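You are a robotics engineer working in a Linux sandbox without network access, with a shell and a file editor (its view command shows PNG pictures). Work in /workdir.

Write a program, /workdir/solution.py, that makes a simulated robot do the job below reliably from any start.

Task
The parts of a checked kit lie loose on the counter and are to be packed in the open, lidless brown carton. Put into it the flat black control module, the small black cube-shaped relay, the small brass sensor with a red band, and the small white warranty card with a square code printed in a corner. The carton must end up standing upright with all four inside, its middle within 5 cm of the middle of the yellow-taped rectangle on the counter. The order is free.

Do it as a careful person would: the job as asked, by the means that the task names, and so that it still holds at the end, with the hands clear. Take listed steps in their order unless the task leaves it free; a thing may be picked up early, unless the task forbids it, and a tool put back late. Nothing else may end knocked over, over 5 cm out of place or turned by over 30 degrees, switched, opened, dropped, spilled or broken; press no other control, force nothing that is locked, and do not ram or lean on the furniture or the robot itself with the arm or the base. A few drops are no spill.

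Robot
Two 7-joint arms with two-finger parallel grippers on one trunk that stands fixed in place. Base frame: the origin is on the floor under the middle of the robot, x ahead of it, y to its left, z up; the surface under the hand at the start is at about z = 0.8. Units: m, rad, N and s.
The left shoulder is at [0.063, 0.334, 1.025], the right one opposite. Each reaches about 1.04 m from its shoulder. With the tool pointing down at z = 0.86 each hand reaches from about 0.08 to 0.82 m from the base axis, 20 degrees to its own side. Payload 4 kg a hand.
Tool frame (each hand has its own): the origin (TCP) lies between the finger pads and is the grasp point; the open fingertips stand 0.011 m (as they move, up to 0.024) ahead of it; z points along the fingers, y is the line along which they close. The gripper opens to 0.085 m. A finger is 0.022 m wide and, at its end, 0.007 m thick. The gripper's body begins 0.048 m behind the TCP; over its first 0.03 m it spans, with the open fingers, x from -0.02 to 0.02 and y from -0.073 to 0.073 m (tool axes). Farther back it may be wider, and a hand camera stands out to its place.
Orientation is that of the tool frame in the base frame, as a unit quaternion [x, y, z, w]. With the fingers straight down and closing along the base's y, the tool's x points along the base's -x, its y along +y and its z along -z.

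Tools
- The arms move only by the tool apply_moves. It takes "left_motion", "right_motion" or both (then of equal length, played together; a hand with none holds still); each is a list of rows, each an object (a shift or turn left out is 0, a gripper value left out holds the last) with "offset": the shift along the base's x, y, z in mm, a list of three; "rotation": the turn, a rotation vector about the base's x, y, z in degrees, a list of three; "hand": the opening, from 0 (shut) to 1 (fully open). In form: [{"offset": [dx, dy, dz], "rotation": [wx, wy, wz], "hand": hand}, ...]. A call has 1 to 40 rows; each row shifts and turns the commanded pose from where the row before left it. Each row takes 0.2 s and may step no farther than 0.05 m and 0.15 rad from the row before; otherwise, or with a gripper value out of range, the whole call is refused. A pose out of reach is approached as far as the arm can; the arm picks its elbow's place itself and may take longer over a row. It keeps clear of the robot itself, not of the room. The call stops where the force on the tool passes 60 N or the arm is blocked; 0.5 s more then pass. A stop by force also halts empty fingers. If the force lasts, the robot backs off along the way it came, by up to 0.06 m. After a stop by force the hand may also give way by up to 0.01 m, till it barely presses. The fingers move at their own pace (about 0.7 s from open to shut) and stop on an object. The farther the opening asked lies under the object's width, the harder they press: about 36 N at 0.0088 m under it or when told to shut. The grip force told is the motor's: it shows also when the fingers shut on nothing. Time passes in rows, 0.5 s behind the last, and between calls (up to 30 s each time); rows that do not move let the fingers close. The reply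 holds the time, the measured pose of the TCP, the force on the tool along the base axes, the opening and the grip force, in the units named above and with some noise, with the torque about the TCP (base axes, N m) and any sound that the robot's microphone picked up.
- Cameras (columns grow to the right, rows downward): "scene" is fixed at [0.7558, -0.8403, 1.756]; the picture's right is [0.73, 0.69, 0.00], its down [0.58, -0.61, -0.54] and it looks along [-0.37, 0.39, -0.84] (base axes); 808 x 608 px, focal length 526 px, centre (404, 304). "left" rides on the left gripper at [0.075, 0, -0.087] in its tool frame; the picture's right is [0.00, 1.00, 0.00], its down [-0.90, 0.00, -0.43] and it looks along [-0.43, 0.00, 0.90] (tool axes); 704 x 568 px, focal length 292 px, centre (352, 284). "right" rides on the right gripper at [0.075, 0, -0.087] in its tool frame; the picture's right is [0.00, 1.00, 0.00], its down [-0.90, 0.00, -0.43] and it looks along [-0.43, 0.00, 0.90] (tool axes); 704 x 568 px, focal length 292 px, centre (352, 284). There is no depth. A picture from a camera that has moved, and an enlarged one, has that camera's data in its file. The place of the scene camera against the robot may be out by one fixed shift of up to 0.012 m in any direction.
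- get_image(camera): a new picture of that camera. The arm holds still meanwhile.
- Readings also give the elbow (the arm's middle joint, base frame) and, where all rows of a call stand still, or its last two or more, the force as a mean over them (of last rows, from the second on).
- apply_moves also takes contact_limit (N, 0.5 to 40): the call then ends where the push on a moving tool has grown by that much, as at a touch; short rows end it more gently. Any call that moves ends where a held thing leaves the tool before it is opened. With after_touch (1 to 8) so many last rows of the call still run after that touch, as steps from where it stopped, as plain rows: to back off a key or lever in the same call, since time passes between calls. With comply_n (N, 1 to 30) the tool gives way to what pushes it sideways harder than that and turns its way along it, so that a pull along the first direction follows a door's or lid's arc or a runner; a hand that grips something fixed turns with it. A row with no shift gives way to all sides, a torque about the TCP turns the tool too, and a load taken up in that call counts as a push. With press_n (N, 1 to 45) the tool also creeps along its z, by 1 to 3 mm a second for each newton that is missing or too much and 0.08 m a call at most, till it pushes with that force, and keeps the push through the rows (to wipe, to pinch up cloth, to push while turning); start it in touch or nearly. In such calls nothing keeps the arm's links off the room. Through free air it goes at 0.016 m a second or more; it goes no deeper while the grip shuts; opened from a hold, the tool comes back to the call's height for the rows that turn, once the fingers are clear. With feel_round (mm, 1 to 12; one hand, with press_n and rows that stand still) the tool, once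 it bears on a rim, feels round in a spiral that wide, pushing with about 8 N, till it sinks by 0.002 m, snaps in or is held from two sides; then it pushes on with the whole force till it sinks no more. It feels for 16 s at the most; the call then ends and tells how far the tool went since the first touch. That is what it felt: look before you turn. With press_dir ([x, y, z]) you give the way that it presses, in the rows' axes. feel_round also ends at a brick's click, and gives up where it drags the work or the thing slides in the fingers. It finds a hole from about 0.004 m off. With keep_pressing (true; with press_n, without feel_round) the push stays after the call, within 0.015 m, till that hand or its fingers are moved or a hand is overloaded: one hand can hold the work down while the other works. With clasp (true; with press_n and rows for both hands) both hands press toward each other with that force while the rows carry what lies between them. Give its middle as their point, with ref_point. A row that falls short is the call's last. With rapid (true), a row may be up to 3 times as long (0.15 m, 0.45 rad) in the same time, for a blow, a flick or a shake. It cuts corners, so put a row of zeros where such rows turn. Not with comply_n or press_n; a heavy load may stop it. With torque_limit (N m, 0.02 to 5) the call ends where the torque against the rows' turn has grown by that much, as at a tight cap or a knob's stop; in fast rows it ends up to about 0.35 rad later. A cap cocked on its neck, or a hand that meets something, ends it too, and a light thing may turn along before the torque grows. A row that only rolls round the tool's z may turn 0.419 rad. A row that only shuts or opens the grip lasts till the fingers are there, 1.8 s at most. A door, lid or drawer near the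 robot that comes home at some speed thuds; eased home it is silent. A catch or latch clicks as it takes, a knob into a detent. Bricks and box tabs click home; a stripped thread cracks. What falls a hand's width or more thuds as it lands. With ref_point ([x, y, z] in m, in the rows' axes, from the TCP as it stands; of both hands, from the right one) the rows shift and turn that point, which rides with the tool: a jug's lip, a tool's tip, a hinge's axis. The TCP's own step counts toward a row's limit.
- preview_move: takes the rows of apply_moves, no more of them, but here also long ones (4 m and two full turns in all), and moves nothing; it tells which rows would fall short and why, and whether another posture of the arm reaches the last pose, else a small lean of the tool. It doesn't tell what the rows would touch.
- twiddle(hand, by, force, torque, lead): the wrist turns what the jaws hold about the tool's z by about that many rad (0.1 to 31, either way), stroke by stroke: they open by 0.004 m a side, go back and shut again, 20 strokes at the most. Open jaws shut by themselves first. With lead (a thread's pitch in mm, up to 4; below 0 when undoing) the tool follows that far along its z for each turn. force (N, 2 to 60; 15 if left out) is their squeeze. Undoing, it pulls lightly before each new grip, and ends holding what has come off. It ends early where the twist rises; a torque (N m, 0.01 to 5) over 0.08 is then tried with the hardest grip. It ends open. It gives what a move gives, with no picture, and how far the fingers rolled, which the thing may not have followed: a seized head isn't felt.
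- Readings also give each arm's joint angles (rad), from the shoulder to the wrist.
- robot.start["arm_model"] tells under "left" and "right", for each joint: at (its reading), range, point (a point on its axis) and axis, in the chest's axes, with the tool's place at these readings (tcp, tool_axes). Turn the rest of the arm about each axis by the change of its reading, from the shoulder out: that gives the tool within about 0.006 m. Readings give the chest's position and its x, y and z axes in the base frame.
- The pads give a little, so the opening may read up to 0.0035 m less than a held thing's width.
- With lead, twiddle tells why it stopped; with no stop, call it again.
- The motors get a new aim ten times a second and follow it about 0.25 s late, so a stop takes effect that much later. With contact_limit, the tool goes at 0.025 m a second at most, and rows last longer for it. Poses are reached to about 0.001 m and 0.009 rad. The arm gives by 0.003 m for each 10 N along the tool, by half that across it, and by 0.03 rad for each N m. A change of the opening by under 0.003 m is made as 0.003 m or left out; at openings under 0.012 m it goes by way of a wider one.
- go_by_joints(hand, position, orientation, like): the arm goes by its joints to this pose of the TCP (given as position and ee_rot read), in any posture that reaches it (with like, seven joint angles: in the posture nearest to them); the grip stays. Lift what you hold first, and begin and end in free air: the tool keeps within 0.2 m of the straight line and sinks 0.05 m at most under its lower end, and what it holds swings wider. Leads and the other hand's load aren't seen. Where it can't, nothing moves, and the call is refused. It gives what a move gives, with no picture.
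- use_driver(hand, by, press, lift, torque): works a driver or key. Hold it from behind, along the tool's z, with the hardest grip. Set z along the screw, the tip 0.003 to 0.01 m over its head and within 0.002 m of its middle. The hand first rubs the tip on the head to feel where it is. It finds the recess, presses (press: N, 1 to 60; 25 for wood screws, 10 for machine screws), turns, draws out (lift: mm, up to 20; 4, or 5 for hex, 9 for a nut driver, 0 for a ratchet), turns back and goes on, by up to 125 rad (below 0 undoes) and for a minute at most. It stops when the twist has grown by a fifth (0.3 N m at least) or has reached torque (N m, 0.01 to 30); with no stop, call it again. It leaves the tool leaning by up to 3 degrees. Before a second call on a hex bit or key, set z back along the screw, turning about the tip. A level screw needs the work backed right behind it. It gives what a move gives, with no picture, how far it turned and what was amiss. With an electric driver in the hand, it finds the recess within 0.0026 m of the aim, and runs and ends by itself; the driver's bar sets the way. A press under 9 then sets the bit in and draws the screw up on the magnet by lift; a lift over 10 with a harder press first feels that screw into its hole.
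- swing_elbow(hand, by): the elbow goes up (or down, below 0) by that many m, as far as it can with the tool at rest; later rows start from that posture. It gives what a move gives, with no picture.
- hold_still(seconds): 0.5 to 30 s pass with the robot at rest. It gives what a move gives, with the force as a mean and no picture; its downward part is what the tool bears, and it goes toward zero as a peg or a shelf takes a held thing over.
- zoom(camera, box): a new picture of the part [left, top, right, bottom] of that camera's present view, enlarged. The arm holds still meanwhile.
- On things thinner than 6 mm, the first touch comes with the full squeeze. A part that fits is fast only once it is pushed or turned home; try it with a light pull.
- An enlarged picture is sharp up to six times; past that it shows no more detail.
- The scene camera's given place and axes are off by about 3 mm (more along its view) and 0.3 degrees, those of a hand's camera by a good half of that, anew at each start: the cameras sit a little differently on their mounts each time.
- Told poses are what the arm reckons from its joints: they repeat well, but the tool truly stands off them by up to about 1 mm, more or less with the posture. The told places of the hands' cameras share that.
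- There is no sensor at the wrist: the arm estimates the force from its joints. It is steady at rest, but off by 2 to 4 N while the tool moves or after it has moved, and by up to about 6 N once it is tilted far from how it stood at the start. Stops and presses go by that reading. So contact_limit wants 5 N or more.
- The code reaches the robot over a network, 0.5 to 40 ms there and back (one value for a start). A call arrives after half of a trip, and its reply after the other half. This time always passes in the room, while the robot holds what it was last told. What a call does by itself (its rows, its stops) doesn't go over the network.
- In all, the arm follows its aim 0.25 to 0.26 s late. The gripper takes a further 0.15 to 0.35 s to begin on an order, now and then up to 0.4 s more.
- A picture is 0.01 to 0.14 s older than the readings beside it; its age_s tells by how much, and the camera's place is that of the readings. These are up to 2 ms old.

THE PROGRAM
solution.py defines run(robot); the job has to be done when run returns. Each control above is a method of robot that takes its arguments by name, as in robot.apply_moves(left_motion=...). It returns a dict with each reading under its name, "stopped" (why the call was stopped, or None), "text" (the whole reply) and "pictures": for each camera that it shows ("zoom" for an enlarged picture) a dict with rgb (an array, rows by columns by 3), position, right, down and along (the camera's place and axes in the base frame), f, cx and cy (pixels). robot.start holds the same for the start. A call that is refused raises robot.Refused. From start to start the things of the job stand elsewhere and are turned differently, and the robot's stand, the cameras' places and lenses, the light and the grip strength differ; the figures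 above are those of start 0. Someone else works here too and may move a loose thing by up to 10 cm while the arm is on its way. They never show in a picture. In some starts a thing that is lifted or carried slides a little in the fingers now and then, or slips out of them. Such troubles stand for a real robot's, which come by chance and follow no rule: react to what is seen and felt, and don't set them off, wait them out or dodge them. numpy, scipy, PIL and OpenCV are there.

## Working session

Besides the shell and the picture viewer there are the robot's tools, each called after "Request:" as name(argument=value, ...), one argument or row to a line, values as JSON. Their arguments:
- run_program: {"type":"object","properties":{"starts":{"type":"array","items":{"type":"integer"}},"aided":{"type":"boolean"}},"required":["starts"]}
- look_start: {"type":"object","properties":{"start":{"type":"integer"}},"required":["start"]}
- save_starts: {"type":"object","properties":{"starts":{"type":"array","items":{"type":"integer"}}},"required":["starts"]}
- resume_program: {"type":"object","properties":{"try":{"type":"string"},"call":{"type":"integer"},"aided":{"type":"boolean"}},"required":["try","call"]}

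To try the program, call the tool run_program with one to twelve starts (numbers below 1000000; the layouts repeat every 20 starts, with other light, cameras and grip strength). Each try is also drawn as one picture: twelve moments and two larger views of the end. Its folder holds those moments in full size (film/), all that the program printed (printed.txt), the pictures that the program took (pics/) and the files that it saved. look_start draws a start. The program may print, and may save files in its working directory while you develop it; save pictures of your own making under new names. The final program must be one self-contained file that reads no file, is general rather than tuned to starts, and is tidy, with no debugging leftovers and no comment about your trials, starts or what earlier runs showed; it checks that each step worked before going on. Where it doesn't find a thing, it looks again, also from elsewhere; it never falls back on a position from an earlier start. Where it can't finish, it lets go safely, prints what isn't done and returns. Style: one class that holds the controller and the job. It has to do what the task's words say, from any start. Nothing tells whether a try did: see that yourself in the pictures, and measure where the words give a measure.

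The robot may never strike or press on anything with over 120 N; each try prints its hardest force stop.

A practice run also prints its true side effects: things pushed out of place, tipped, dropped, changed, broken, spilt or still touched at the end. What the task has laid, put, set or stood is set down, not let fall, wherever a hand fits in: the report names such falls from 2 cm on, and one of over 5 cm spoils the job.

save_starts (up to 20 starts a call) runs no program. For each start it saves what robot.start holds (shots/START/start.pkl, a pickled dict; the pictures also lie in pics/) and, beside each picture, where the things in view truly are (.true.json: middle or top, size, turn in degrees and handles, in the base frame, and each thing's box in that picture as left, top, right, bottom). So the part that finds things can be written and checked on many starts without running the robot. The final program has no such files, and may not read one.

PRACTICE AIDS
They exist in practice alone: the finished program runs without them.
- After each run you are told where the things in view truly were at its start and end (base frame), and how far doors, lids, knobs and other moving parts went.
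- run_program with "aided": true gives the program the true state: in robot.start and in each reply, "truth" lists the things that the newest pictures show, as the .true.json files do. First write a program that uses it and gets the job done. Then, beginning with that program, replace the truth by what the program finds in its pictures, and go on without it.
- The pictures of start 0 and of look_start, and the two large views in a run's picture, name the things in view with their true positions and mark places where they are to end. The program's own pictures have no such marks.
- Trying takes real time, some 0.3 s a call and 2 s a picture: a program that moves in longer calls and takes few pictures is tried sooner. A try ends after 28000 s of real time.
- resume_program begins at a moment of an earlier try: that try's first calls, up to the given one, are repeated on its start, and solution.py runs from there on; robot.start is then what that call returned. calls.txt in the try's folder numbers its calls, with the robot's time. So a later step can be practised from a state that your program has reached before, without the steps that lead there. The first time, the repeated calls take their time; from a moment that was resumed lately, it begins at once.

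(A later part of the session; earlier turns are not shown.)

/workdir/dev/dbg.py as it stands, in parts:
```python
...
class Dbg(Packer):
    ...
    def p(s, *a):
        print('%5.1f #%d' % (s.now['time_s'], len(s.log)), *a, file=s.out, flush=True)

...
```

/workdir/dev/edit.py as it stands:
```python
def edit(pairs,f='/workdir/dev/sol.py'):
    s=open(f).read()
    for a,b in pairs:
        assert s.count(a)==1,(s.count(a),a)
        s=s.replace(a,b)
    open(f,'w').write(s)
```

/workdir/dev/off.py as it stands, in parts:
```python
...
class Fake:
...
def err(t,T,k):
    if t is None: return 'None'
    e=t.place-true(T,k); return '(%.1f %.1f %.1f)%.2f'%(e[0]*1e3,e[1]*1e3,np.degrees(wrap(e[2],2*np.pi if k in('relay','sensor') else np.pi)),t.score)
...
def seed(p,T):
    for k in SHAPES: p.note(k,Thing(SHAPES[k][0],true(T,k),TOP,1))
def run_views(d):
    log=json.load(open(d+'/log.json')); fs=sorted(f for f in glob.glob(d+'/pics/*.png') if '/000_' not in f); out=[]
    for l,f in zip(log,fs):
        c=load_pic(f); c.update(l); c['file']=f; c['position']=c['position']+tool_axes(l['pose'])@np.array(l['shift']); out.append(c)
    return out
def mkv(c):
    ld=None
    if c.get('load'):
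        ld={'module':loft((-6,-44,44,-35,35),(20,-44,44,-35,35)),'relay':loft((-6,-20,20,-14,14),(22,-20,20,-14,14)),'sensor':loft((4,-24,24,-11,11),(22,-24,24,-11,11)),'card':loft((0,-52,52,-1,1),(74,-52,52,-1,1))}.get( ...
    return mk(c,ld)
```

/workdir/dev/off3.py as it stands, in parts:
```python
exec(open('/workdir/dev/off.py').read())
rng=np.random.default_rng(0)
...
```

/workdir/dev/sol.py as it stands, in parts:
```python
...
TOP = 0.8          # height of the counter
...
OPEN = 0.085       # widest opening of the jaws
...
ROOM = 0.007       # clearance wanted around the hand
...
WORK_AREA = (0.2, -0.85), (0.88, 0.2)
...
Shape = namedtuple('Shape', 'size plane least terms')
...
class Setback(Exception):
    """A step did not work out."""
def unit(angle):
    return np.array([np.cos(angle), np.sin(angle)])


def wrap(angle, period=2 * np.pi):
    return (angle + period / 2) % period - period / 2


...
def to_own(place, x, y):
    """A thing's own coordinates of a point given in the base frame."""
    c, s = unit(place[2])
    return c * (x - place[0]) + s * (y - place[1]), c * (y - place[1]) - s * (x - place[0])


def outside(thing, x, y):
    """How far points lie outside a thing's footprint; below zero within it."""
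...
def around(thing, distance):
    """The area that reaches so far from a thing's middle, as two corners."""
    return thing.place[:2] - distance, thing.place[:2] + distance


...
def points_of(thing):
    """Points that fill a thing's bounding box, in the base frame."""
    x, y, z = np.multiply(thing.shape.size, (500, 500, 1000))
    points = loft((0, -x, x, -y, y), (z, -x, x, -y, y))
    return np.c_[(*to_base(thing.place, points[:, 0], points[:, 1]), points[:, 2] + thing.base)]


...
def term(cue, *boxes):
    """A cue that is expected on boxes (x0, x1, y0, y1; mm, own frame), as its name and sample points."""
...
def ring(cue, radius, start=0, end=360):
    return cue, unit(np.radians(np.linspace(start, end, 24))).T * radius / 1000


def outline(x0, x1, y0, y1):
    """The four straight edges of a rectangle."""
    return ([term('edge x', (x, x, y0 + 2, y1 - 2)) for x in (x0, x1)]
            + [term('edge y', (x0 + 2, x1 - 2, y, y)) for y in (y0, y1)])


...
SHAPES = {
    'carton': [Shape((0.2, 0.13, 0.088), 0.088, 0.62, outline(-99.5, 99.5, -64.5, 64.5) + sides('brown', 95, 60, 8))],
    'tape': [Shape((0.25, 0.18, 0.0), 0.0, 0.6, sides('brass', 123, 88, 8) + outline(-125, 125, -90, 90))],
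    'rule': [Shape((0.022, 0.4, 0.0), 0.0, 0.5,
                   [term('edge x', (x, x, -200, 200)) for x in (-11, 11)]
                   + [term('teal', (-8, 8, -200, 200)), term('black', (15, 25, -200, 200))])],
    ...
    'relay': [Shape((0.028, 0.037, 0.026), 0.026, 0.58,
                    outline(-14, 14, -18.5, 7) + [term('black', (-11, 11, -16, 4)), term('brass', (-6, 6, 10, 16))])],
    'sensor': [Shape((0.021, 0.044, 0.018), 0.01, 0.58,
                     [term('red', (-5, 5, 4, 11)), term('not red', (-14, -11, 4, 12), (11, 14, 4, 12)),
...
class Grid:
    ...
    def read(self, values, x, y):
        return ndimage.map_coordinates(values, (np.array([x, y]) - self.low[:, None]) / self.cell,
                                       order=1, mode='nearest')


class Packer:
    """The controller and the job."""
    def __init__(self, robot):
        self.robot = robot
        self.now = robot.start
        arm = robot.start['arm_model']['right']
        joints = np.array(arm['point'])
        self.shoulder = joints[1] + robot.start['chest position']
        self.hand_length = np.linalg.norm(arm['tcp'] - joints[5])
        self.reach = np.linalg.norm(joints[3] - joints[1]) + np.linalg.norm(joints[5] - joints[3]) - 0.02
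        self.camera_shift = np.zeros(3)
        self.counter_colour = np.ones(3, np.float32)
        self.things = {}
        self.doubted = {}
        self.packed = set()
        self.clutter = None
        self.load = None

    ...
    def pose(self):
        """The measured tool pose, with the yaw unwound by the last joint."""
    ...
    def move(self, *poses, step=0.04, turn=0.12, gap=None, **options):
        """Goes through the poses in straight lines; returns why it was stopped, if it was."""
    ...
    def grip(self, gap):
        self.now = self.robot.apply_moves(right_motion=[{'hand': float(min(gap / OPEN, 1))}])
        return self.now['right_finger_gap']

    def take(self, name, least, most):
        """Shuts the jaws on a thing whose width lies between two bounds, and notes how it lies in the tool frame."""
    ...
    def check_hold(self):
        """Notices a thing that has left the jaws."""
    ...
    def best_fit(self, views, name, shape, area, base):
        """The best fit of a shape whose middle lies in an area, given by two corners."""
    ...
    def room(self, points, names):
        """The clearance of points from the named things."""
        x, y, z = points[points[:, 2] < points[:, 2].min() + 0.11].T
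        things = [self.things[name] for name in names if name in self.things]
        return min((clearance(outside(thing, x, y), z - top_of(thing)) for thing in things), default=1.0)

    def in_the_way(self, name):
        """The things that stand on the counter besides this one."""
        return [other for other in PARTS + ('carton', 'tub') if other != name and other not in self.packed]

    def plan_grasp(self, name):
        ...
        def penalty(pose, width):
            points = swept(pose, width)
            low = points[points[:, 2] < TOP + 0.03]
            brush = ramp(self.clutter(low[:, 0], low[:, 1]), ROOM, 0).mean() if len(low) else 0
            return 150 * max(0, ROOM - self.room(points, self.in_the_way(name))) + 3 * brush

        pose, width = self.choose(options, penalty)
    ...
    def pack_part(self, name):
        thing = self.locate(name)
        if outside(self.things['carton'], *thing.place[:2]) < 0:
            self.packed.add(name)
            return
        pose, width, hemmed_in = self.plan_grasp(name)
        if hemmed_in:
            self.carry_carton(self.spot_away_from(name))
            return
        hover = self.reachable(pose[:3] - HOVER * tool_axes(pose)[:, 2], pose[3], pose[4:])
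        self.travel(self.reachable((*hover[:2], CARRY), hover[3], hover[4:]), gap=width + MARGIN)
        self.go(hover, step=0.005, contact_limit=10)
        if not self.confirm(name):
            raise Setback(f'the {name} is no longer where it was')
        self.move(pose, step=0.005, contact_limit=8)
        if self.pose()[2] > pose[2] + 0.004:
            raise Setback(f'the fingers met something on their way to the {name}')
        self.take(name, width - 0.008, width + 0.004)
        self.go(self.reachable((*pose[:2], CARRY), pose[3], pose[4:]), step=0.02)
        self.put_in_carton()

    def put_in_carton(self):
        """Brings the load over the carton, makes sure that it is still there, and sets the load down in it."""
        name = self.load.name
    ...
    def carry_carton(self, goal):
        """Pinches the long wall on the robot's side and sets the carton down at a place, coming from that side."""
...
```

View /tmp/o.png

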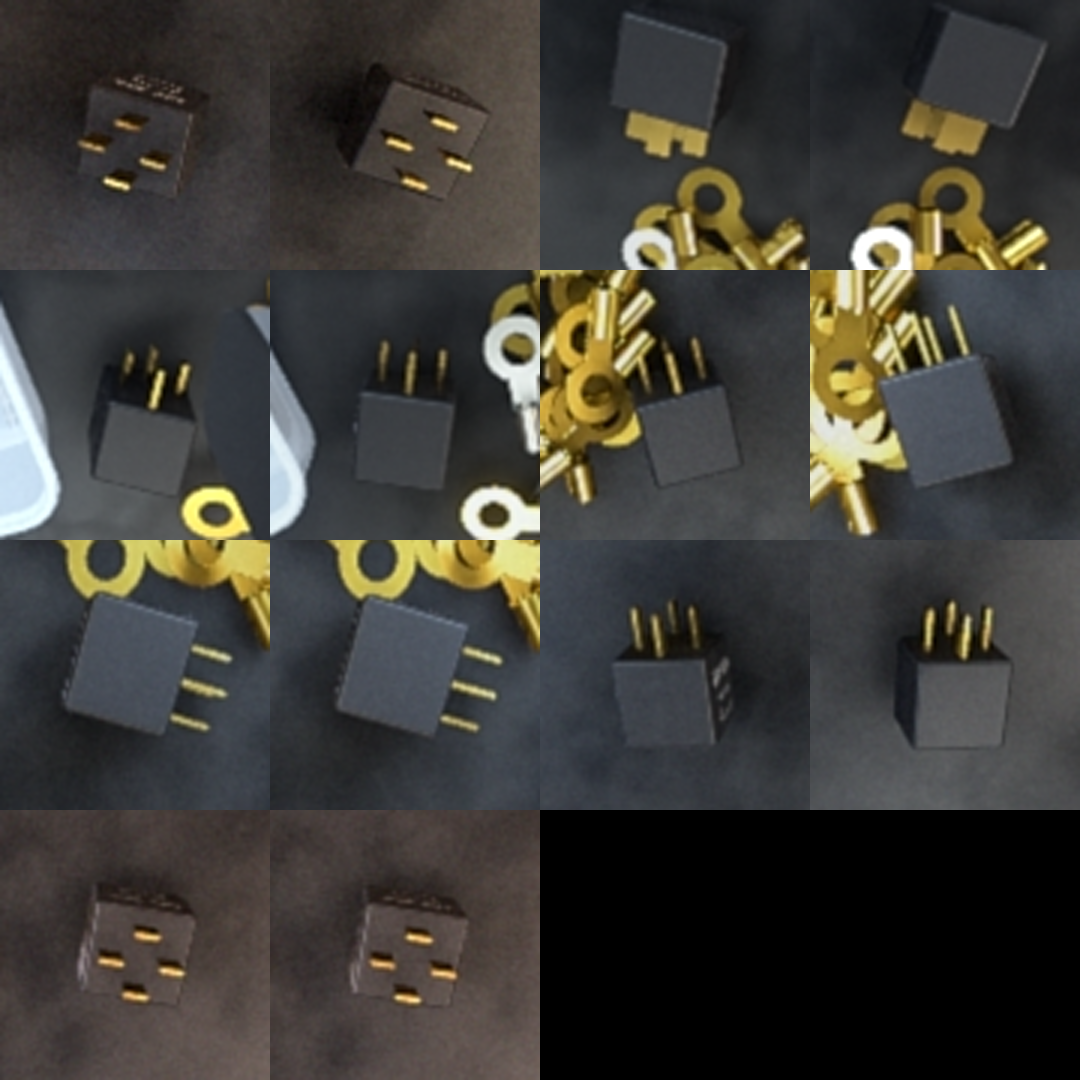

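```bash
cd /workdir; cat > /tmp/e.py <<'E'
exec(open('/workdir/dev/edit.py').read())
edit([
("""term('brass', (-6, 6, 10, 16))])],
""","""term('brass', (-6, 6, 10, 16))]),
              Shape((0.028, 0.026, 0.037), 0.026, 0.56,
                    outline(-14, 14, -13, 13) + [term('black', (-11, 11, -10, 10)), ring('brass', 8)])],
"""),
("""            return 150 * max(0, ROOM - self.room(points, self.in_the_way(name))) + 3 * brush
""","""            misses = sum(np.linalg.norm((pose - missed)[:2]) < 0.025 and abs(wrap(pose[3] - missed[3], np.pi)) < 0.2
                         for missed in self.missed)
            return 150 * max(0, ROOM - self.room(points, self.in_the_way(name))) + 3 * brush + 0.4 * misses
"""),
("""        self.move(pose, step=0.005, contact_limit=8)
        if self.pose()[2] > pose[2] + 0.004:
            raise Setback(f'the fingers met something on their way to the {name}')
        self.take(name, width - 0.008, width + 0.004)
""","""        try:
            self.move(pose, step=0.005, contact_limit=8)
            if self.pose()[2] > pose[2] + 0.004:
                raise Setback(f'the fingers met something on their way to the {name}')
            self.take(name, width - 0.008, width + 0.004)
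        except Setback:
            self.missed.append(pose)
            raise
"""),
("""        self.doubted = {}
""","""        self.doubted = {}
        self.missed = []
"""),
])
E
python /tmp/e.py; cat > /tmp/a.py <<'E'
exec(open('/workdir/dev/off.py').read())
S=SHAPES['relay'][1]
for r in sys.argv[1:]:
    vs=run_views(glob.glob(f'/workdir/runs/{r}')[0]); out=[]; i=0; ns=0; nl=0
    while i<len(vs):
        c=vs[i]; p=Packer(Fake()); p.counter_colour=np.float32(vs[-1]['colour'])
        if 'survey' in c['tag'] and ns<3:
            T=vs[i+9]['truth']; seed(p,T); f=p.best_fit([mkv(x) for x in vs[i:i+10]],'relay',S,WORK_AREA,TOP); out.append('S z%.3f '%T['relay']['centre'][2]+err(f,T,'relay')); i+=10; ns+=1
        elif c['tag'].endswith('locate') and c['truth']['relay']['centre'][2]==0.818 and nl<3 and np.hypot(*np.subtract(c['truth']['relay']['centre'][:2],c['pose'][:2]))<0.14:
            T=c['truth']; seed(p,T); f=p.best_fit([mkv(x) for x in vs[i:i+3]],'relay',S,around(p.things['relay'],0.14),TOP); out.append('L '+err(f,T,'relay')); i+=3; nl+=1
        elif c['tag'].endswith('inspect') and r.startswith('009'):
            T=c['truth']; seed(p,T); out.append('I%.2f'%max(getattr(p.best_fit([mkv(x) for x in vs[i:i+2]],'relay',S,around(p.things['carton'],0.11),b),'score',0) for b in (0.804,0.83))); i+=2
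        else: i+=1
    print(r,*out,flush=True)
E
python /tmp/a.py 010_start123 009_start111 009_start112 009_start113 > /tmp/o1.txt & python /tmp/a.py 010_start128 009_start114 009_start115 009_start106 > /tmp/o2.txt; wait; cat /tmp/o1.txt /tmp/o2.txt
```

```text
010_start123 S z0.813 (-1.3 -5.0 -1.1)0.43 L (-0.8 -0.4 -179.1)0.59 S z0.818 (-0.6 1.5 -179.8)0.58 L (-0.9 -0.1 -179.1)0.61 S z0.818 (-1.4 -0.7 179.3)0.53 L (-0.6 -0.1 -179.1)0.59
009_start111 S z0.813 (-1.2 6.5 1.0)0.43 I0.33 I0.51 I0.50 I0.49 I0.48
009_start112 S z0.813 (2.6 5.9 179.9)0.48 I0.30 I0.30 I0.55 I0.56 I0.60 I0.58
009_start113 S z0.813 (-1.4 7.7 179.6)0.41 I0.32 I0.32 I0.48 I0.48 I0.46 I0.46
010_start128 S z0.813 (2.2 -3.4 -0.3)0.43 L (-0.1 0.7 -179.2)0.53 S z0.818 (0.5 0.9 -178.6)0.61 L (-0.1 0.9 179.7)0.55 S z0.818 (0.2 0.2 -179.4)0.55 L (0.2 0.9 -179.6)0.56
009_start114 S z0.813 (245.4 81.9 -73.1)0.53 I0.31 I0.32 I0.32 I0.41 I0.38 I0.40 I0.41 I0.42 I0.48 I0.42
009_start115 S z0.813 (-6.4 -4.0 178.9)0.43 I0.31 I0.52 I0.52 I0.54 I0.53 I0.49 I0.53
009_start106 S z0.813 (-291.1 -145.7 -146.5)0.45 I0.32 I0.33 I0.50 I0.51 I0.50 I0.51 I0.64 I0.46
```

```bash
cd /workdir; cat > /tmp/e.py <<'E'
exec(open('/workdir/dev/edit.py').read())
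edit([
("""              Shape((0.028, 0.026, 0.037), 0.026, 0.56,
                    outline(-14, 14, -13, 13) + [term('black', (-11, 11, -10, 10)), ring('brass', 8)])],
""","""              Shape((0.028, 0.026, 0.037), 0.026, 0.4,
                    outline(-14, 14, -13, 13) + [term('black', (-11, 11, -10, 10))]
                    + [term('brass', (x - 2, x + 2, y - 1, y + 1)) for x, y in ((-8, 0), (8, 0), (0, -8), (0, 8))])],
""")])
E
python /tmp/e.py; python /tmp/a.py 010_start123 009_start111 009_start112 009_start113 > /tmp/o1.txt & python /tmp/a.py 010_start128 009_start114 009_start115 009_start106 > /tmp/o2.txt; wait; cat /tmp/o1.txt /tmp/o2.txt
```

```text
010_start123 S z0.813 (-287.3 92.1 135.4)0.37 L (-0.6 -0.4 -179.1)0.56 S z0.818 (-0.2 1.6 179.3)0.54 L (-0.9 -0.4 -180.0)0.56 S z0.818 (-0.8 0.0 178.7)0.49 L (-0.8 -0.4 -179.1)0.56
009_start111 S z0.813 (290.9 122.8 88.7)0.49 I0.39 I0.45 I0.43 I0.47 I0.49
009_start112 S z0.813 (329.1 55.7 151.0)0.44 I0.42 I0.43 I0.44 I0.42 I0.48 I0.54
009_start113 S z0.813 (297.6 18.2 -175.9)0.39 I0.37 I0.37 I0.45 I0.43 I0.46 I0.48
010_start128 S z0.813 (63.0 -609.6 -117.1)0.37 L (0.1 0.8 1.1)0.47 S z0.818 (0.2 1.3 -178.9)0.51 L (-0.1 1.1 0.6)0.47 S z0.818 (-0.2 -0.1 -178.6)0.44 L (0.3 1.1 -179.0)0.47
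009_start114 S z0.813 (245.6 81.9 -73.1)0.59 I0.38 I0.38 I0.39 I0.37 I0.40 I0.40 I0.37 I0.38 I0.43 I0.50
009_start115 S z0.813 (275.6 50.4 67.1)0.37 I0.40 I0.44 I0.46 I0.46 I0.43 I0.47 I0.44
009_start106 S z0.813 (303.1 -18.8 13.7)0.38 I0.38 I0.38 I0.42 I0.42 I0.42 I0.41 I0.50 I0.47
```

```bash
cd /workdir; cat > /tmp/e.py <<'E'
exec(open('/workdir/dev/edit.py').read())
edit([
("""                    outline(-14, 14, -13, 13) + [term('black', (-11, 11, -10, 10))]
""","""                    outline(-14, 14, -13, 13)
                    + [term('black', (x - 3, x + 3, y - 3, y + 3)) for x, y in product((-9, 9), (-8, 8))]
""")])
E
python /tmp/e.py; python /tmp/a.py 010_start123 009_start111 009_start112 009_start113 > /tmp/o1.txt & python /tmp/a.py 010_start128 009_start114 009_start115 009_start106 > /tmp/o2.txt; wait; cat /tmp/o1.txt /tmp/o2.txt
```

```text
010_start123 S z0.813 (-0.6 9.5 -0.5)0.41 L (-0.5 -0.3 -179.1)0.66 S z0.818 (-0.2 1.5 179.5)0.62 L (-0.9 -0.2 180.0)0.65 S z0.818 (-0.6 0.3 -1.7)0.58 L (-0.7 -0.3 -179.1)0.65
009_start111 S z0.813 (-0.8 -15.7 -88.6)0.51 I0.35 I0.40 I0.43 I0.41 I0.42
009_start112 S z0.813 (-15.5 -3.8 2.1)0.43 I0.32 I0.33 I0.35 I0.40 I0.43 I0.50
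009_start113 S z0.813 (0.3 -12.1 -81.6)0.43 I0.36 I0.36 I0.35 I0.36 I0.40 I0.37
010_start128 S z0.813 (-58.6 113.4 -5.2)0.45 L (0.1 0.8 1.1)0.57 S z0.818 (0.2 1.2 -179.0)0.60 L (-0.0 1.1 -179.1)0.57 S z0.818 (-0.1 0.0 -178.6)0.53 L (0.3 1.1 -178.4)0.57
009_start114 S z0.813 (245.2 82.1 -71.8)0.50 I0.32 I0.32 I0.33 I0.40 I0.40 I0.40 I0.41 I0.42 I0.39 I0.41
009_start115 S z0.813 (8.7 8.5 -103.7)0.40 I0.32 I0.36 I0.42 I0.38 I0.38 I0.36 I0.36
009_start106 S z0.813 (10.1 -10.2 174.4)0.46 I0.34 I0.34 I0.35 I0.37 I0.38 I0.39 I0.51 I0.50
```

```bash
cd /workdir; sed -i 's/Shape((0.028, 0.026, 0.037), 0.026, 0.4,/Shape((0.028, 0.026, 0.037), 0.026, 0.53,/' dev/sol.py; cat > dev/sab2.py <<'E'


class Sab(Dbg):
    """stands the carton close to parts; drops the relay"""
    def __init__(s, robot):
        super().__init__(robot)
        s.n = Counter()

    def pack_part(s, name):
        if name in ('module', 'sensor') and not s.n[name]:
            s.n[name] += 1
            c = s.things['carton']; P = points_of(s.things[name])
            O = np.vstack([points_of(s.things[o]) for o in s.in_the_way('carton') + ['card'] if o != name])
            best = None
            for dx, dy in product(np.arange(-0.25, 0.25, 0.004), repeat=2):
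                if best is not None and np.hypot(dx, dy) > best[0]: continue
                m = c._replace(place=c.place + [dx, dy, 0])
                if not 0.006 < outside(m, P[::7, 0], P[::7, 1]).min() < 0.012: continue
                x, y, _ = points_of(m)[::5].T
                if outside(m, O[:, 0], O[:, 1]).min() > 0.02 and s.clutter(x, y).min() > 0.015 and to_own(s.things['rule'].place, x, y)[0].min() > -0.01:
                    best = np.hypot(dx, dy), m.place
            s.p('SAB hem', name, best)
            if best:
                s.carry_carton(best[1])
                return
        super().pack_part(name)

    def plan_grasp(s, name):
        r = super().plan_grasp(name); s.p('PLAN', name, r); return r

    def spot_away_from(s, name):
        r = super().spot_away_from(name); s.p('SPOT', name, s.things['carton'].place, r); return r

    def put_in_carton(s):
        name = s.load.name
        if name == 'relay' and not s.n[name]:
            s.n[name] += 1
            p = s.pose()
            d = unit(p[3]) * (1 if unit(p[3]) @ unit(s.things[name].place[2] + np.pi / 2) < 0 else -1)
            p[4:] = -d * 1.0
            s.move(p)
            s.grip(OPEN)
            s.p('SAB dropped', name, s.pose())
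            s.grip(0)
            s.check_hold()
        super().put_in_carton()

    def locate(s, name):
        try:
            return super().locate(name)
        finally:
            if name in s.T: s.p('TRUE', name, {k: v for k, v in s.T[name].items() if k in ('centre', 'tilt', 'yaw')})


def run(robot):
    d = Sab(robot)
    try:
        d.run()
    finally:
        _json.dump(d.log, open('log.json', 'w'))
E
cat dev/sol.py dev/dbg.py dev/sab2.py > solution.py; python -c "import ast;ast.parse(open('solution.py').read())"
```

```text
(no output)
```

Request:
run_program(
  starts=[123,130,133,134],
  aided=true,
)

```text
start 123: the program ran to its end; ended at 376 s after 221 calls; force stops 0; side effects: none; picture: runs/011_start123/film.png
truly, at the start (base frame, m): control module M 4108 middle [0.428, -0.027, 0.813], turned -124.0 degrees; open carton middle [0.45, -0.34, 0.844], turned 92.0 degrees; relay middle [0.682, -0.347, 0.813], turned -3.0 degrees; temperature sensor middle [0.607, -0.218, 0.809], turned -111.0 degrees; warranty card middle [0.47, -0.63, 0.8], its own corners [[0.413, -0.6, 0.8], [0.46, -0.694, 0.8], [0.527, -0.66, 0.8], [0.48, -0.566, 0.8]], 100% lying open; packing area top [0.695, -0.61, 0.8], turned -90.0 degrees; right catch middle [0.698, 0.042, 0.844], turned to 0.0 degrees (shut 0.0, open 110.0); cable lug middle [0.66, -0.096, 0.811], turned -95.0 degrees; cable lug middle [0.661, -0.09, 0.808], turned -27.0 degrees; cable lug middle [0.675, -0.067, 0.812], turned 69.0 degrees; cable lug middle [0.672, -0.121, 0.815], turned 172.0 degrees; cable lug middle [0.666, -0.098, 0.804], turned -139.0 degrees; cable lug middle [0.668, -0.111, 0.807], turned 96.0 degrees; cable lug middle [0.686, -0.083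, 0.807], turned -44.0 degrees; cable lug middle [0.679, -0.114, 0.807], turned 95.0 degrees; cable lug middle [0.701, -0.089, 0.815], turned 156.0 degrees
truly, at the end (base frame, m): control module M 4108 middle [0.695, -0.626, 0.817], turned 180.0 degrees; open carton middle [0.695, -0.611, 0.844], turned 90.0 degrees; relay middle [0.675, -0.554, 0.817], turned -90.0 degrees; temperature sensor middle [0.735, -0.553, 0.813], turned -100.0 degrees; warranty card middle [0.699, -0.631, 0.83], its own corners [[0.662, -0.578, 0.83], [0.662, -0.683, 0.83], [0.737, -0.684, 0.83], [0.737, -0.579, 0.83]], 100% lying open; packing area top [0.695, -0.61, 0.8], turned -90.0 degrees; weighing tub middle [0.84, -0.55, 0.843], turned -90.0 degrees; goods-in pad middle [0.695, -0.82, 0.804], turned 180.0 degrees; right catch middle [0.374, 0.264, 0.83], turned to 110.0 degrees (shut 0.0, open 110.0); mailer tuck flap middle [0.825, -0.799, 0.838], turned to 0.5 degrees (shut -17.0, open 90.0); organiser lid middle [0.602, 0.337, 0.884], turned to 147.0 degrees (shut 0.0, open 140.0); mailer tab middle [0.822, -0.82, 0.85], turned to 0.0 degrees (shut 0.0, open 150.0); left catch middle [0.375, 0.414, 0.83], turned to 110.0 degrees (shut 0.0, open 110.0); open organiser middle [0.46, 0.338, 0.821], turned -90.0 degrees; tub of nuts middle [0.95, -0.59, 0.843], turned -90.0 degrees; test button middle [0.924, -0.418, 0.855], slid to -0.0 (shut 0.0, open 0.003)
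truly, parts that move: right catch turns from 0 (shut) to 110 (open) degrees: 0 at the start, 0 to 110 on the way, 110 at the end; organiser lid turns from 0 (shut) to 140 (open) degrees: 147 at the start, -0 to 147 on the way, 147 at the end; left catch turns from 0 (shut) to 110 (open) degrees: 110 at the start, 110 to 110 on the way, 110 at the end; box lid turns from 0 (shut) to 125 (open) degrees: -0 at the start, -0 to -0 on the way, -0 at the end; left catch turns from 0 (shut) to 110 (open) degrees: 0 at the start, 0 to 0 on the way, 0 at the end; mailer tab turns from 0 (shut) to 150 (open) degrees: 0 at the start, 0 to 0 on the way, 0 at the end; mailer tuck flap turns from -17 (shut) to 90 (open) degrees: 0.5 at the start, 0.5 to 0.5 on the way, 0.5 at the end; left catch turns from 0 (shut) to 110 (open) degrees: 110 at the start, 0 to 110 on the way, 110 at the end
Setback: the relay slipped out of the jaws.
Setback: the carton slipped out of the jaws.
All four are in the carton, and it stands in the rectangle.

start 130: the program ran to its end; ended at 464 s after 270 calls; force stops 0; side effects: none; picture: runs/011_start130/film.png
truly, at the start (base frame, m): control module M 4108 middle [0.329, -0.133, 0.813], turned 139.0 degrees; open carton middle [0.348, -0.473, 0.844], turned 16.0 degrees; relay middle [0.503, -0.491, 0.813], turned 94.0 degrees; temperature sensor middle [0.423, -0.602, 0.809], turned 50.0 degrees; warranty card middle [0.37, -0.63, 0.8], its own corners [[0.313, -0.6, 0.8], [0.36, -0.694, 0.8], [0.427, -0.66, 0.8], [0.38, -0.566, 0.8]], 100% lying open; packing area top [0.595, -0.61, 0.8], turned -90.0 degrees; right catch middle [0.598, 0.042, 0.844], turned to 0.0 degrees (shut 0.0, open 110.0); cable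 lug middle [0.575, -0.067, 0.812], turned 69.0 degrees; cable lug middle [0.56, -0.096, 0.811], turned -95.0 degrees; cable lug middle [0.561, -0.09, 0.808], turned -27.0 degrees; cable lug middle [0.586, -0.083, 0.807], turned -44.0 degrees; cable lug middle [0.566, -0.098, 0.804], turned -139.0 degrees; cable lug middle [0.572, -0.122, 0.815], turned 172.0 degrees; cable lug middle [0.601, -0.089, 0.815], turned 156.0 degrees; left catch middle [0.577, 0.191, 0.844], turned to 0.0 degrees (shut 0.0, open 110.0); cable lug middle [0.568, -0.111, 0.807], turned 96.0 degrees
truly, at the end (base frame, m): control module M 4108 middle [0.595, -0.627, 0.817], turned -180.0 degrees; open carton middle [0.595, -0.61, 0.844], turned 90.0 degrees; relay middle [0.564, -0.574, 0.817], turned 100.0 degrees; temperature sensor middle [0.61, -0.553, 0.813], turned 86.0 degrees; warranty card middle [0.599, -0.632, 0.83], its own corners [[0.562, -0.579, 0.83], [0.56, -0.684, 0.83], [0.635, -0.685, 0.83], [0.637, -0.58, 0.83]], 100% lying open; packing area top [0.595, -0.61, 0.8], turned -90.0 degrees; weighing tub middle [0.74, -0.55, 0.843], turned -90.0 degrees; organiser lid middle [0.502, 0.337, 0.884], turned to 147.0 degrees (shut 0.0, open 140.0); goods-in pad middle [0.595, -0.82, 0.804], turned 180.0 degrees; mailer tuck flap middle [0.725, -0.799, 0.838], turned to 0.5 degrees (shut -17.0, open 90.0); open organiser middle [0.36, 0.338, 0.821], turned -90.0 degrees; mailer tab middle [0.722, -0.82, 0.85], turned to 0.0 degrees (shut 0.0, open 150.0); right catch middle [0.274, 0.264, 0.83], turned to 110.0 degrees (shut 0.0, open 110.0); tub of nuts middle [0.85, -0.59, 0.843], turned -90.0 degrees; test button middle [0.824, -0.418, 0.855], slid to -0.0 (shut 0.0,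 open 0.003); marker pen middle [0.7, -0.32, 0.809], turned -85.0 degrees
truly, parts that move: right catch turns from 0 (shut) to 110 (open) degrees: 0 at the start, 0 to 110 on the way, 110 at the end; left catch turns from 0 (shut) to 110 (open) degrees: 0 at the start, 0 to 110 on the way, 110 at the end; organiser lid turns from 0 (shut) to 140 (open) degrees: 147 at the start, 147 to 147 on the way, 147 at the end; left catch turns from 0 (shut) to 110 (open) degrees: 110 at the start, 110 to 110 on the way, 110 at the end; left catch turns from 0 (shut) to 110 (open) degrees: 0 at the start, 0 to 0 on the way, 0 at the end; box lid turns from 0 (shut) to 125 (open) degrees: -0 at the start, -0 to -0 on the way, -0 at the end; calculator plus key slides from 0 (shut) to 2 (open) mm: -0 at the start, -0 to -0 on the way, -0 at the end; calculator point key slides from 0 (shut) to 2 (open) mm: -0 at the start, -0 to -0 on the way, -0 at the end
Setback: the jaws shut to 0.0 mm, which is not the sensor.
Setback: the relay is no longer where it was.
Setback: the relay slipped out of the jaws.
Setback: the module is no longer where it was.
Setback: the jaws shut to 0.0 mm, which is not the sensor.
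Setback: the relay is no longer where it was.
All four are in the carton, and it stands in the rectangle.

start 133: the program ran to its end; ended at 355 s after 193 calls; force stops 0; side effects: none; picture: runs/011_start133/film.png
truly, at the start (base frame, m): control module M 4108 middle [0.36, -0.108, 0.813], turned -98.0 degrees; open carton middle [0.379, -0.447, 0.844], turned 13.0 degrees; relay middle [0.533, -0.223, 0.813], turned 179.0 degrees; temperature sensor middle [0.485, -0.615, 0.809], turned -91.0 degrees; warranty card middle [0.37, -0.63, 0.8], its own corners [[0.313, -0.6, 0.8], [0.36, -0.694, 0.8], [0.427, -0.66, 0.8], [0.38, -0.566, 0.8]], 100% lying open; packing area top [0.595, -0.61, 0.8], turned -90.0 degrees; right catch middle [0.598, 0.042, 0.844], turned to 0.0 degrees (shut 0.0, open 110.0); cable lug middle [0.575, -0.067, 0.812], turned 69.0 degrees; cable lug middle [0.56, -0.096, 0.811], turned -95.0 degrees; cable lug middle [0.561, -0.09, 0.808], turned -27.0 degrees; cable lug middle [0.586, -0.083, 0.807], turned -44.0 degrees; cable lug middle [0.601, -0.089, 0.815], turned 156.0 degrees; cable lug middle [0.615, -0.077, 0.806], turned -7.0 degrees; cable lug middle [0.566, -0.098, 0.804], turned -139.0 degrees; cable lug middle [0.572, -0.122, 0.815], turned 172.0 degrees; organiser lid middle [0.662, 0.127, 0.845], turned to -0.0 degrees (shut 0.0, open 140.0)
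truly, at the end (base frame, m): control module M 4108 middle [0.595, -0.631, 0.817], turned -180.0 degrees; open carton middle [0.595, -0.611, 0.844], turned 90.0 degrees; relay middle [0.567, -0.557, 0.817], turned 92.0 degrees; temperature sensor middle [0.627, -0.559, 0.813], turned 1.0 degrees; warranty card middle [0.602, -0.63, 0.83], its own corners [[0.565, -0.578, 0.83], [0.564, -0.683, 0.83], [0.639, -0.683, 0.83], [0.64, -0.578, 0.83]], 100% lying open; packing area top [0.595, -0.61, 0.8], turned -90.0 degrees; weighing tub middle [0.74, -0.55, 0.843], turned -90.0 degrees; organiser lid middle [0.502, 0.337, 0.884], turned to 147.0 degrees (shut 0.0, open 140.0); goods-in pad middle [0.595, -0.82, 0.804], turned 180.0 degrees; mailer tuck flap middle [0.725, -0.799, 0.838], turned to 0.5 degrees (shut -17.0, open 90.0); open organiser middle [0.36, 0.338, 0.821], turned -90.0 degrees; mailer tab middle [0.722, -0.82, 0.85], turned to 0.0 degrees (shut 0.0, open 150.0); right catch middle [0.274, 0.264, 0.83], turned to 110.0 degrees (shut 0.0, open 110.0); tub of nuts middle [0.85, -0.59, 0.843], turned -90.0 degrees; test button middle [0.824, -0.418, 0.855], slid to -0.0 (shut 0.0, open 0.003); marker pen middle [0.7, -0.32, 0.809], turned -85.0 degrees
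truly, parts that move: right catch turns from 0 (shut) to 110 (open) degrees: 0 at the start, 0 to 110 on the way, 110 at the end; organiser lid turns from 0 (shut) to 140 (open) degrees: -0 at the start, -0 to 147 on the way, 147 at the end; organiser lid turns from 0 (shut) to 140 (open) degrees: 147 at the start, 147 to 147 on the way, 147 at the end; right catch turns from 0 (shut) to 110 (open) degrees: 110 at the start, 110 to 110 on the way, 110 at the end; left catch turns from 0 (shut) to 110 (open) degrees: 0 at the start, 0 to 0 on the way, 0 at the end; box lid turns from 0 (shut) to 125 (open) degrees: -0 at the start, -0 to -0 on the way, -0 at the end; organiser lid turns from 0 (shut) to 140 (open) degrees: -0 at the start, -0 to -0 on the way, -0 at the end; right catch turns from 0 (shut) to 110 (open) degrees: 0 at the start, 0 to 0 on the way, 0 at the end
Setback: the relay slipped out of the jaws.
All four are in the carton, and it stands in the rectangle.

start 134: the program ran to its end; ended at 332 s after 188 calls; force stops 0; side effects: none; picture: runs/011_start134/film.png
truly, at the start (base frame, m): control module M 4108 middle [0.423, -0.067, 0.813], turned -2.0 degrees; open carton middle [0.397, -0.403, 0.844], turned 8.0 degrees; relay middle [0.629, -0.339, 0.813], turned 70.0 degrees; temperature sensor middle [0.683, -0.642, 0.809], turned -86.0 degrees; warranty card middle [0.42, -0.68, 0.8], its own corners [[0.363, -0.65, 0.8], [0.41, -0.744, 0.8], [0.477, -0.71, 0.8], [0.43, -0.616, 0.8]], 100% lying open; packing area top [0.645, -0.66, 0.8], turned -90.0 degrees; right catch middle [0.648, -0.008, 0.844], turned to 0.0 degrees (shut 0.0, open 110.0); left catch middle [0.627, 0.141, 0.844], turned to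 0.0 degrees (shut 0.0, open 110.0); cable lug middle [0.625, -0.117, 0.812], turned 69.0 degrees; cable lug middle [0.61, -0.146, 0.811], turned -95.0 degrees; cable lug middle [0.611, -0.14, 0.808], turned -27.0 degrees; cable lug middle [0.636, -0.133, 0.807], turned -44.0 degrees; cable lug middle [0.616, -0.148, 0.804], turned -139.0 degrees; cable lug middle [0.622, -0.172, 0.815], turned 172.0 degrees; cable lug middle [0.618, -0.161, 0.807], turned 96.0 degrees; cable lug middle [0.651, -0.139, 0.815], turned 156.0 degrees
truly, at the end (base frame, m): control module M 4108 middle [0.646, -0.676, 0.817], turned 0.0 degrees; open carton middle [0.644, -0.661, 0.844], turned 90.0 degrees; relay middle [0.619, -0.607, 0.818], turned 66.0 degrees; temperature sensor middle [0.675, -0.613, 0.813], turned -1.0 degrees; warranty card middle [0.649, -0.68, 0.83], its own corners [[0.612, -0.627, 0.83], [0.611, -0.732, 0.83], [0.686, -0.733, 0.83], [0.687, -0.628, 0.83]], 100% lying open; packing area top [0.645, -0.66, 0.8], turned -90.0 degrees; weighing tub middle [0.79, -0.6, 0.843], turned -90.0 degrees; organiser lid middle [0.552, 0.287, 0.884], turned to 147.0 degrees (shut 0.0, open 140.0); goods-in pad middle [0.645, -0.87, 0.804], turned 180.0 degrees; mailer tuck flap middle [0.775, -0.849, 0.838], turned to 0.5 degrees (shut -17.0, open 90.0); left catch middle [0.326, 0.364, 0.83], turned to 110.0 degrees (shut 0.0, open 110.0); open organiser middle [0.41, 0.288, 0.821], turned -90.0 degrees; mailer tab middle [0.772, -0.87, 0.85], turned to 0.0 degrees (shut 0.0, open 150.0); right catch middle [0.324, 0.214, 0.83], turned to 110.0 degrees (shut 0.0, open 110.0); tub of nuts middle [0.9, -0.64, 0.843], turned -90.0 degrees; test button middle [0.874,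 -0.468, 0.855], slid to -0.0 (shut 0.0, open 0.003)
truly, parts that move: right catch turns from 0 (shut) to 110 (open) degrees: 0 at the start, 0 to 110 on the way, 110 at the end; left catch turns from 0 (shut) to 110 (open) degrees: 0 at the start, 0 to 110 on the way, 110 at the end; organiser lid turns from 0 (shut) to 140 (open) degrees: 147 at the start, 147 to 147 on the way, 147 at the end; left catch turns from 0 (shut) to 110 (open) degrees: 110 at the start, 110 to 110 on the way, 110 at the end; box lid turns from 0 (shut) to 125 (open) degrees: -0 at the start, -0 to -0 on the way, -0 at the end; left catch turns from 0 (shut) to 110 (open) degrees: 0 at the start, 0 to 0 on the way, 0 at the end; calculator point key slides from 0 (shut) to 2 (open) mm: -0 at the start, -0 to -0 on the way, -0 at the end; calculator double zero key slides from 0 (shut) to 2 (open) mm: -0 at the start, -0 to -0 on the way, -0 at the end
Setback: the relay slipped out of the jaws.
All four are in the carton, and it stands in the rectangle.
```

```bash
cd /workdir; for s in 130 123 133 134; do echo "#### $s"; grep "==\|SAB\|PLAN\|SPOT\|take\|TRUTH\|SETBACK\|STOP" runs/011_start$s/dbg.txt | sed 's/array//g; s/np.float64//g; s/np.True_/T/; s/np.False_/F/' | cut -c1-150 | head -$([ $s = 130 ] && echo 70 || echo 22); done
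```

```text
#### 130
  0.0 #0 == park_left_arm
  3.9 #0 == prepare
 46.0 #12 == pack_part sensor
 46.0 #12 SAB hem sensor ((0.23352944139872417), ([ 0.554, -0.584,  0.28 ]))
 63.1 #13 take carton [ 0.331 -0.413  0.883  3.421 -0.002  0.002] gap 0.0029 37.8
 80.4 #13 TRUTH carton moved [ 0.206 -0.111  0.   ]
 81.8 #15 == pack_part sensor
 89.3 #18 PLAN sensor (([ 0.409, -0.6  ,  0.834,  2.462,  0.568, -0.125]), 0.021, F)
100.7 #19 take sensor [ 0.41  -0.599  0.833  2.467  0.567 -0.124] gap 0.014 0.1
103.5 #19 SETBACK
106.7 #19 TRUTH sensor moved [ 0.013 -0.006  0.   ]
108.0 #21 == pack_part relay
116.1 #24 PLAN relay (([ 0.514, -0.488,  0.827,  1.644,  0.006, -0.086]), 0.037, F)
125.8 #25 SETBACK
128.6 #27 == pack_part relay
136.5 #30 PLAN relay (([ 0.514, -0.488,  0.827,  1.656,  0.007, -0.086]), 0.037, F)
148.0 #30 take relay [ 0.514 -0.488  0.827  1.652  0.009 -0.087] gap 0.0367 42.5
154.5 #30 SAB dropped relay [ 0.514 -0.488  0.945  1.661 -0.086  0.991]
157.5 #30 SETBACK
160.4 #30 TRUTH carton moved [ 0.    -0.002  0.   ]
160.4 #30 TRUTH relay moved [-0.051 -0.038  0.   ]
161.7 #32 == pack_part module
161.7 #32 SAB hem module None
171.2 #35 PLAN module (([ 0.328, -0.133,  0.819,  2.43 ,  0.   ,  0.   ]), 0.07, F)
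179.0 #35 TRUTH module moved [-0.03  -0.053  0.   ]
181.2 #36 SETBACK
186.0 #38 == pack_part module
199.9 #41 PLAN module (([ 0.298, -0.187,  0.819,  2.462,  0.   ,  0.   ]), 0.07, F)
211.7 #42 take module [ 0.298 -0.186  0.819  2.463 -0.001 -0.002] gap 0.07 42.8
235.7 #45 == pack_part sensor
242.2 #48 PLAN sensor (([ 0.424, -0.617,  0.834,  3.173,  0.511,  0.276]), 0.021, F)
254.2 #49 take sensor [ 0.424 -0.618  0.835  3.175  0.513  0.272] gap 0.014 0.2
256.7 #49 SETBACK
260.8 #49 TRUTH carton moved [0.007 0.003 0.   ]
260.8 #49 TRUTH sensor moved [0.005 0.004 0.   ]
262.3 #51 == pack_part sensor
269.3 #54 PLAN sensor (([ 0.432, -0.608,  0.829,  3.568,  0.473,  0.215]), 0.021, F)
280.4 #55 take sensor [ 0.432 -0.607  0.83   3.573  0.472  0.219] gap 0.0209 43.0
303.0 #58 == pack_part relay
310.4 #61 PLAN relay (([ 0.444, -0.533,  0.833,  2.126,  0.495, -0.305]), 0.028, F)
324.4 #62 SETBACK
328.3 #64 == pack_part relay
334.5 #67 PLAN relay (([ 0.451, -0.529,  0.829,  2.159,  0.144, -0.216]), 0.028, F)
344.6 #68 take relay [ 0.451 -0.529  0.828  2.161  0.141 -0.216] gap 0.0281 42.7
354.3 #68 TRUTH carton moved [ 0.002 -0.002  0.   ]
369.1 #71 == carry_carton [ 0.594 -0.61   1.573]
379.7 #72 take carton [ 0.543 -0.524  0.882  0.317 -0.001  0.004] gap 0.0029 37.9
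398.3 #72 TRUTH carton moved [ 0.031 -0.025  0.   ]
399.7 #74 == pack_card
423.5 #78 TRUTH card moved [-0.12  0.    0.  ]
439.3 #81 take card [ 0.213 -0.629  0.801  1.565  1.569 -0.009] gap 0.0013 42.9
#### 123
  0.0 #0 == park_left_arm
  4.2 #0 == prepare
 50.7 #12 == pack_part sensor
 50.7 #12 SAB hem sensor ((0.060728905802756236), ([ 0.508, -0.323,  1.601]))
 69.8 #13 take carton [ 0.387 -0.342  0.882  1.602 -0.001 -0.001] gap 0.0027 30.8
 85.5 #13 TRUTH carton moved [0.058 0.017 0.   ]
 87.0 #15 == pack_part sensor
 93.5 #18 PLAN sensor (([ 0.608, -0.218,  0.829,  2.769, -0.242,  0.095]), 0.021, F)
 98.9 #18 TRUTH carton moved [-0.048  0.045  0.   ]
102.8 #19 take sensor [ 0.607 -0.218  0.83   2.771 -0.242  0.092] gap 0.0207 35.8
132.3 #26 == pack_part relay
141.0 #29 PLAN relay (([ 0.681, -0.351,  0.827,  1.518,  0.   ,  0.   ]), 0.028, F)
150.3 #30 take relay [ 0.681 -0.351  0.826  1.52  -0.006  0.003] gap 0.0279 36.0
156.8 #30 SAB dropped relay [ 0.681 -0.351  0.946  1.511  0.061  0.997]
160.1 #30 SETBACK
165.6 #30 TRUTH relay moved [ 0.023 -0.032  0.   ]
167.1 #32 == pack_part relay
175.9 #35 PLAN relay (([ 0.708, -0.378,  0.827,  3.241,  0.   ,  0.   ]), 0.028, F)
187.6 #36 take relay [ 0.709 -0.378  0.827  3.242 -0.002  0.002] gap 0.0279 35.8
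214.5 #39 == pack_part module
214.5 #39 SAB hem module ((0.08395236744726167), ([ 0.443, -0.196,  1.622]))
226.1 #40 take carton [ 0.398 -0.281  0.882  1.619  0.002 -0.004] gap 0.0027 31.2
#### 133
  0.0 #0 == park_left_arm
  3.7 #0 == prepare
 50.9 #12 == pack_part sensor
 50.9 #12 SAB hem sensor ((0.16387800340497222), ([ 0.53 , -0.513,  0.224]))
 67.2 #13 take carton [ 0.366 -0.386  0.883  3.366  0.002  0.004] gap 0.0027 25.6
 84.0 #13 TRUTH carton moved [ 0.149 -0.066  0.   ]
 85.5 #15 == pack_part sensor
 93.5 #18 PLAN sensor (([ 0.486, -0.624,  0.829,  1.53 , -0.069,  0.437]), 0.044, F)
106.0 #19 take sensor [ 0.486 -0.625  0.831  1.526 -0.064  0.438] gap 0.0365 30.6
126.8 #22 == pack_part relay
137.4 #25 PLAN relay (([ 0.533, -0.218,  0.827,  4.715,  0.   ,  0.   ]), 0.028, F)
146.8 #26 take relay [ 0.533 -0.218  0.827  4.712 -0.001 -0.001] gap 0.0281 31.0
153.4 #26 SAB dropped relay [ 0.533 -0.217  0.945  4.714  0.002 -1.001]
157.1 #26 SETBACK
164.7 #26 TRUTH relay moved [0.003 0.049 0.   ]
166.2 #28 == pack_part relay
173.5 #31 PLAN relay (([ 0.536, -0.179,  0.827,  4.66 ,  0.   ,  0.   ]), 0.028, F)
187.5 #32 take relay [ 0.536 -0.178  0.827  4.659  0.004  0.004] gap 0.0281 31.0
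213.4 #35 == pack_part module
213.4 #35 SAB hem module None
221.2 #38 PLAN module (([ 0.361, -0.108,  0.819,  4.589,  0.   ,  0.   ]), 0.07, F)
233.1 #39 take module [ 0.362 -0.108  0.82   4.591  0.     0.003] gap 0.0699 30.6
#### 134
  0.0 #0 == park_left_arm
  3.9 #0 == prepare
 41.7 #12 == pack_part sensor
 41.7 #12 SAB hem sensor ((0.23475945135393397), ([ 0.561, -0.57 ,  0.142]))
 58.6 #13 take carton [ 0.386 -0.341  0.883  3.284  0.    -0.006] gap 0.0027 32.9
 76.2 #13 TRUTH carton moved [ 0.166 -0.166  0.   ]
 77.5 #15 == pack_part sensor
 86.7 #18 PLAN sensor (([ 0.681, -0.646,  0.828,  1.642,  0.074,  0.179]), 0.044, F)
 98.5 #19 take sensor [ 0.681 -0.645  0.829  1.646  0.075  0.179] gap 0.0439 37.7
119.2 #22 == pack_part relay
126.5 #25 PLAN relay (([ 0.633, -0.341,  0.827,  2.793,  0.   ,  0.   ]), 0.028, F)
135.8 #26 take relay [ 0.633 -0.341  0.827  2.79  -0.001  0.004] gap 0.0279 37.7
139.7 #26 STOP None err [-0.001  0.    -0.     0.004  0.539 -0.199] at [ 0.632 -0.342  0.945  2.794 -0.4    0.146] gap 0.0279 F [-1.3, 2.1, 0.1] [-0.0
141.2 #26 SAB dropped relay [ 0.632 -0.342  0.945  2.796 -0.4    0.143]
144.0 #26 SETBACK
147.3 #26 TRUTH relay moved [-0.09  -0.021  0.001]
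148.7 #28 == pack_part relay
156.7 #31 PLAN relay (([ 0.533, -0.36 ,  0.827,  3.129,  0.   ,  0.   ]), 0.028, F)
166.2 #32 take relay [ 0.533 -0.36   0.827  3.124  0.    -0.   ] gap 0.0258 37.6
189.8 #35 == pack_part module
189.8 #35 SAB hem module None
200.1 #38 PLAN module (([ 0.423, -0.067,  0.819,  3.116,  0.   ,  0.   ]), 0.07, F)
```

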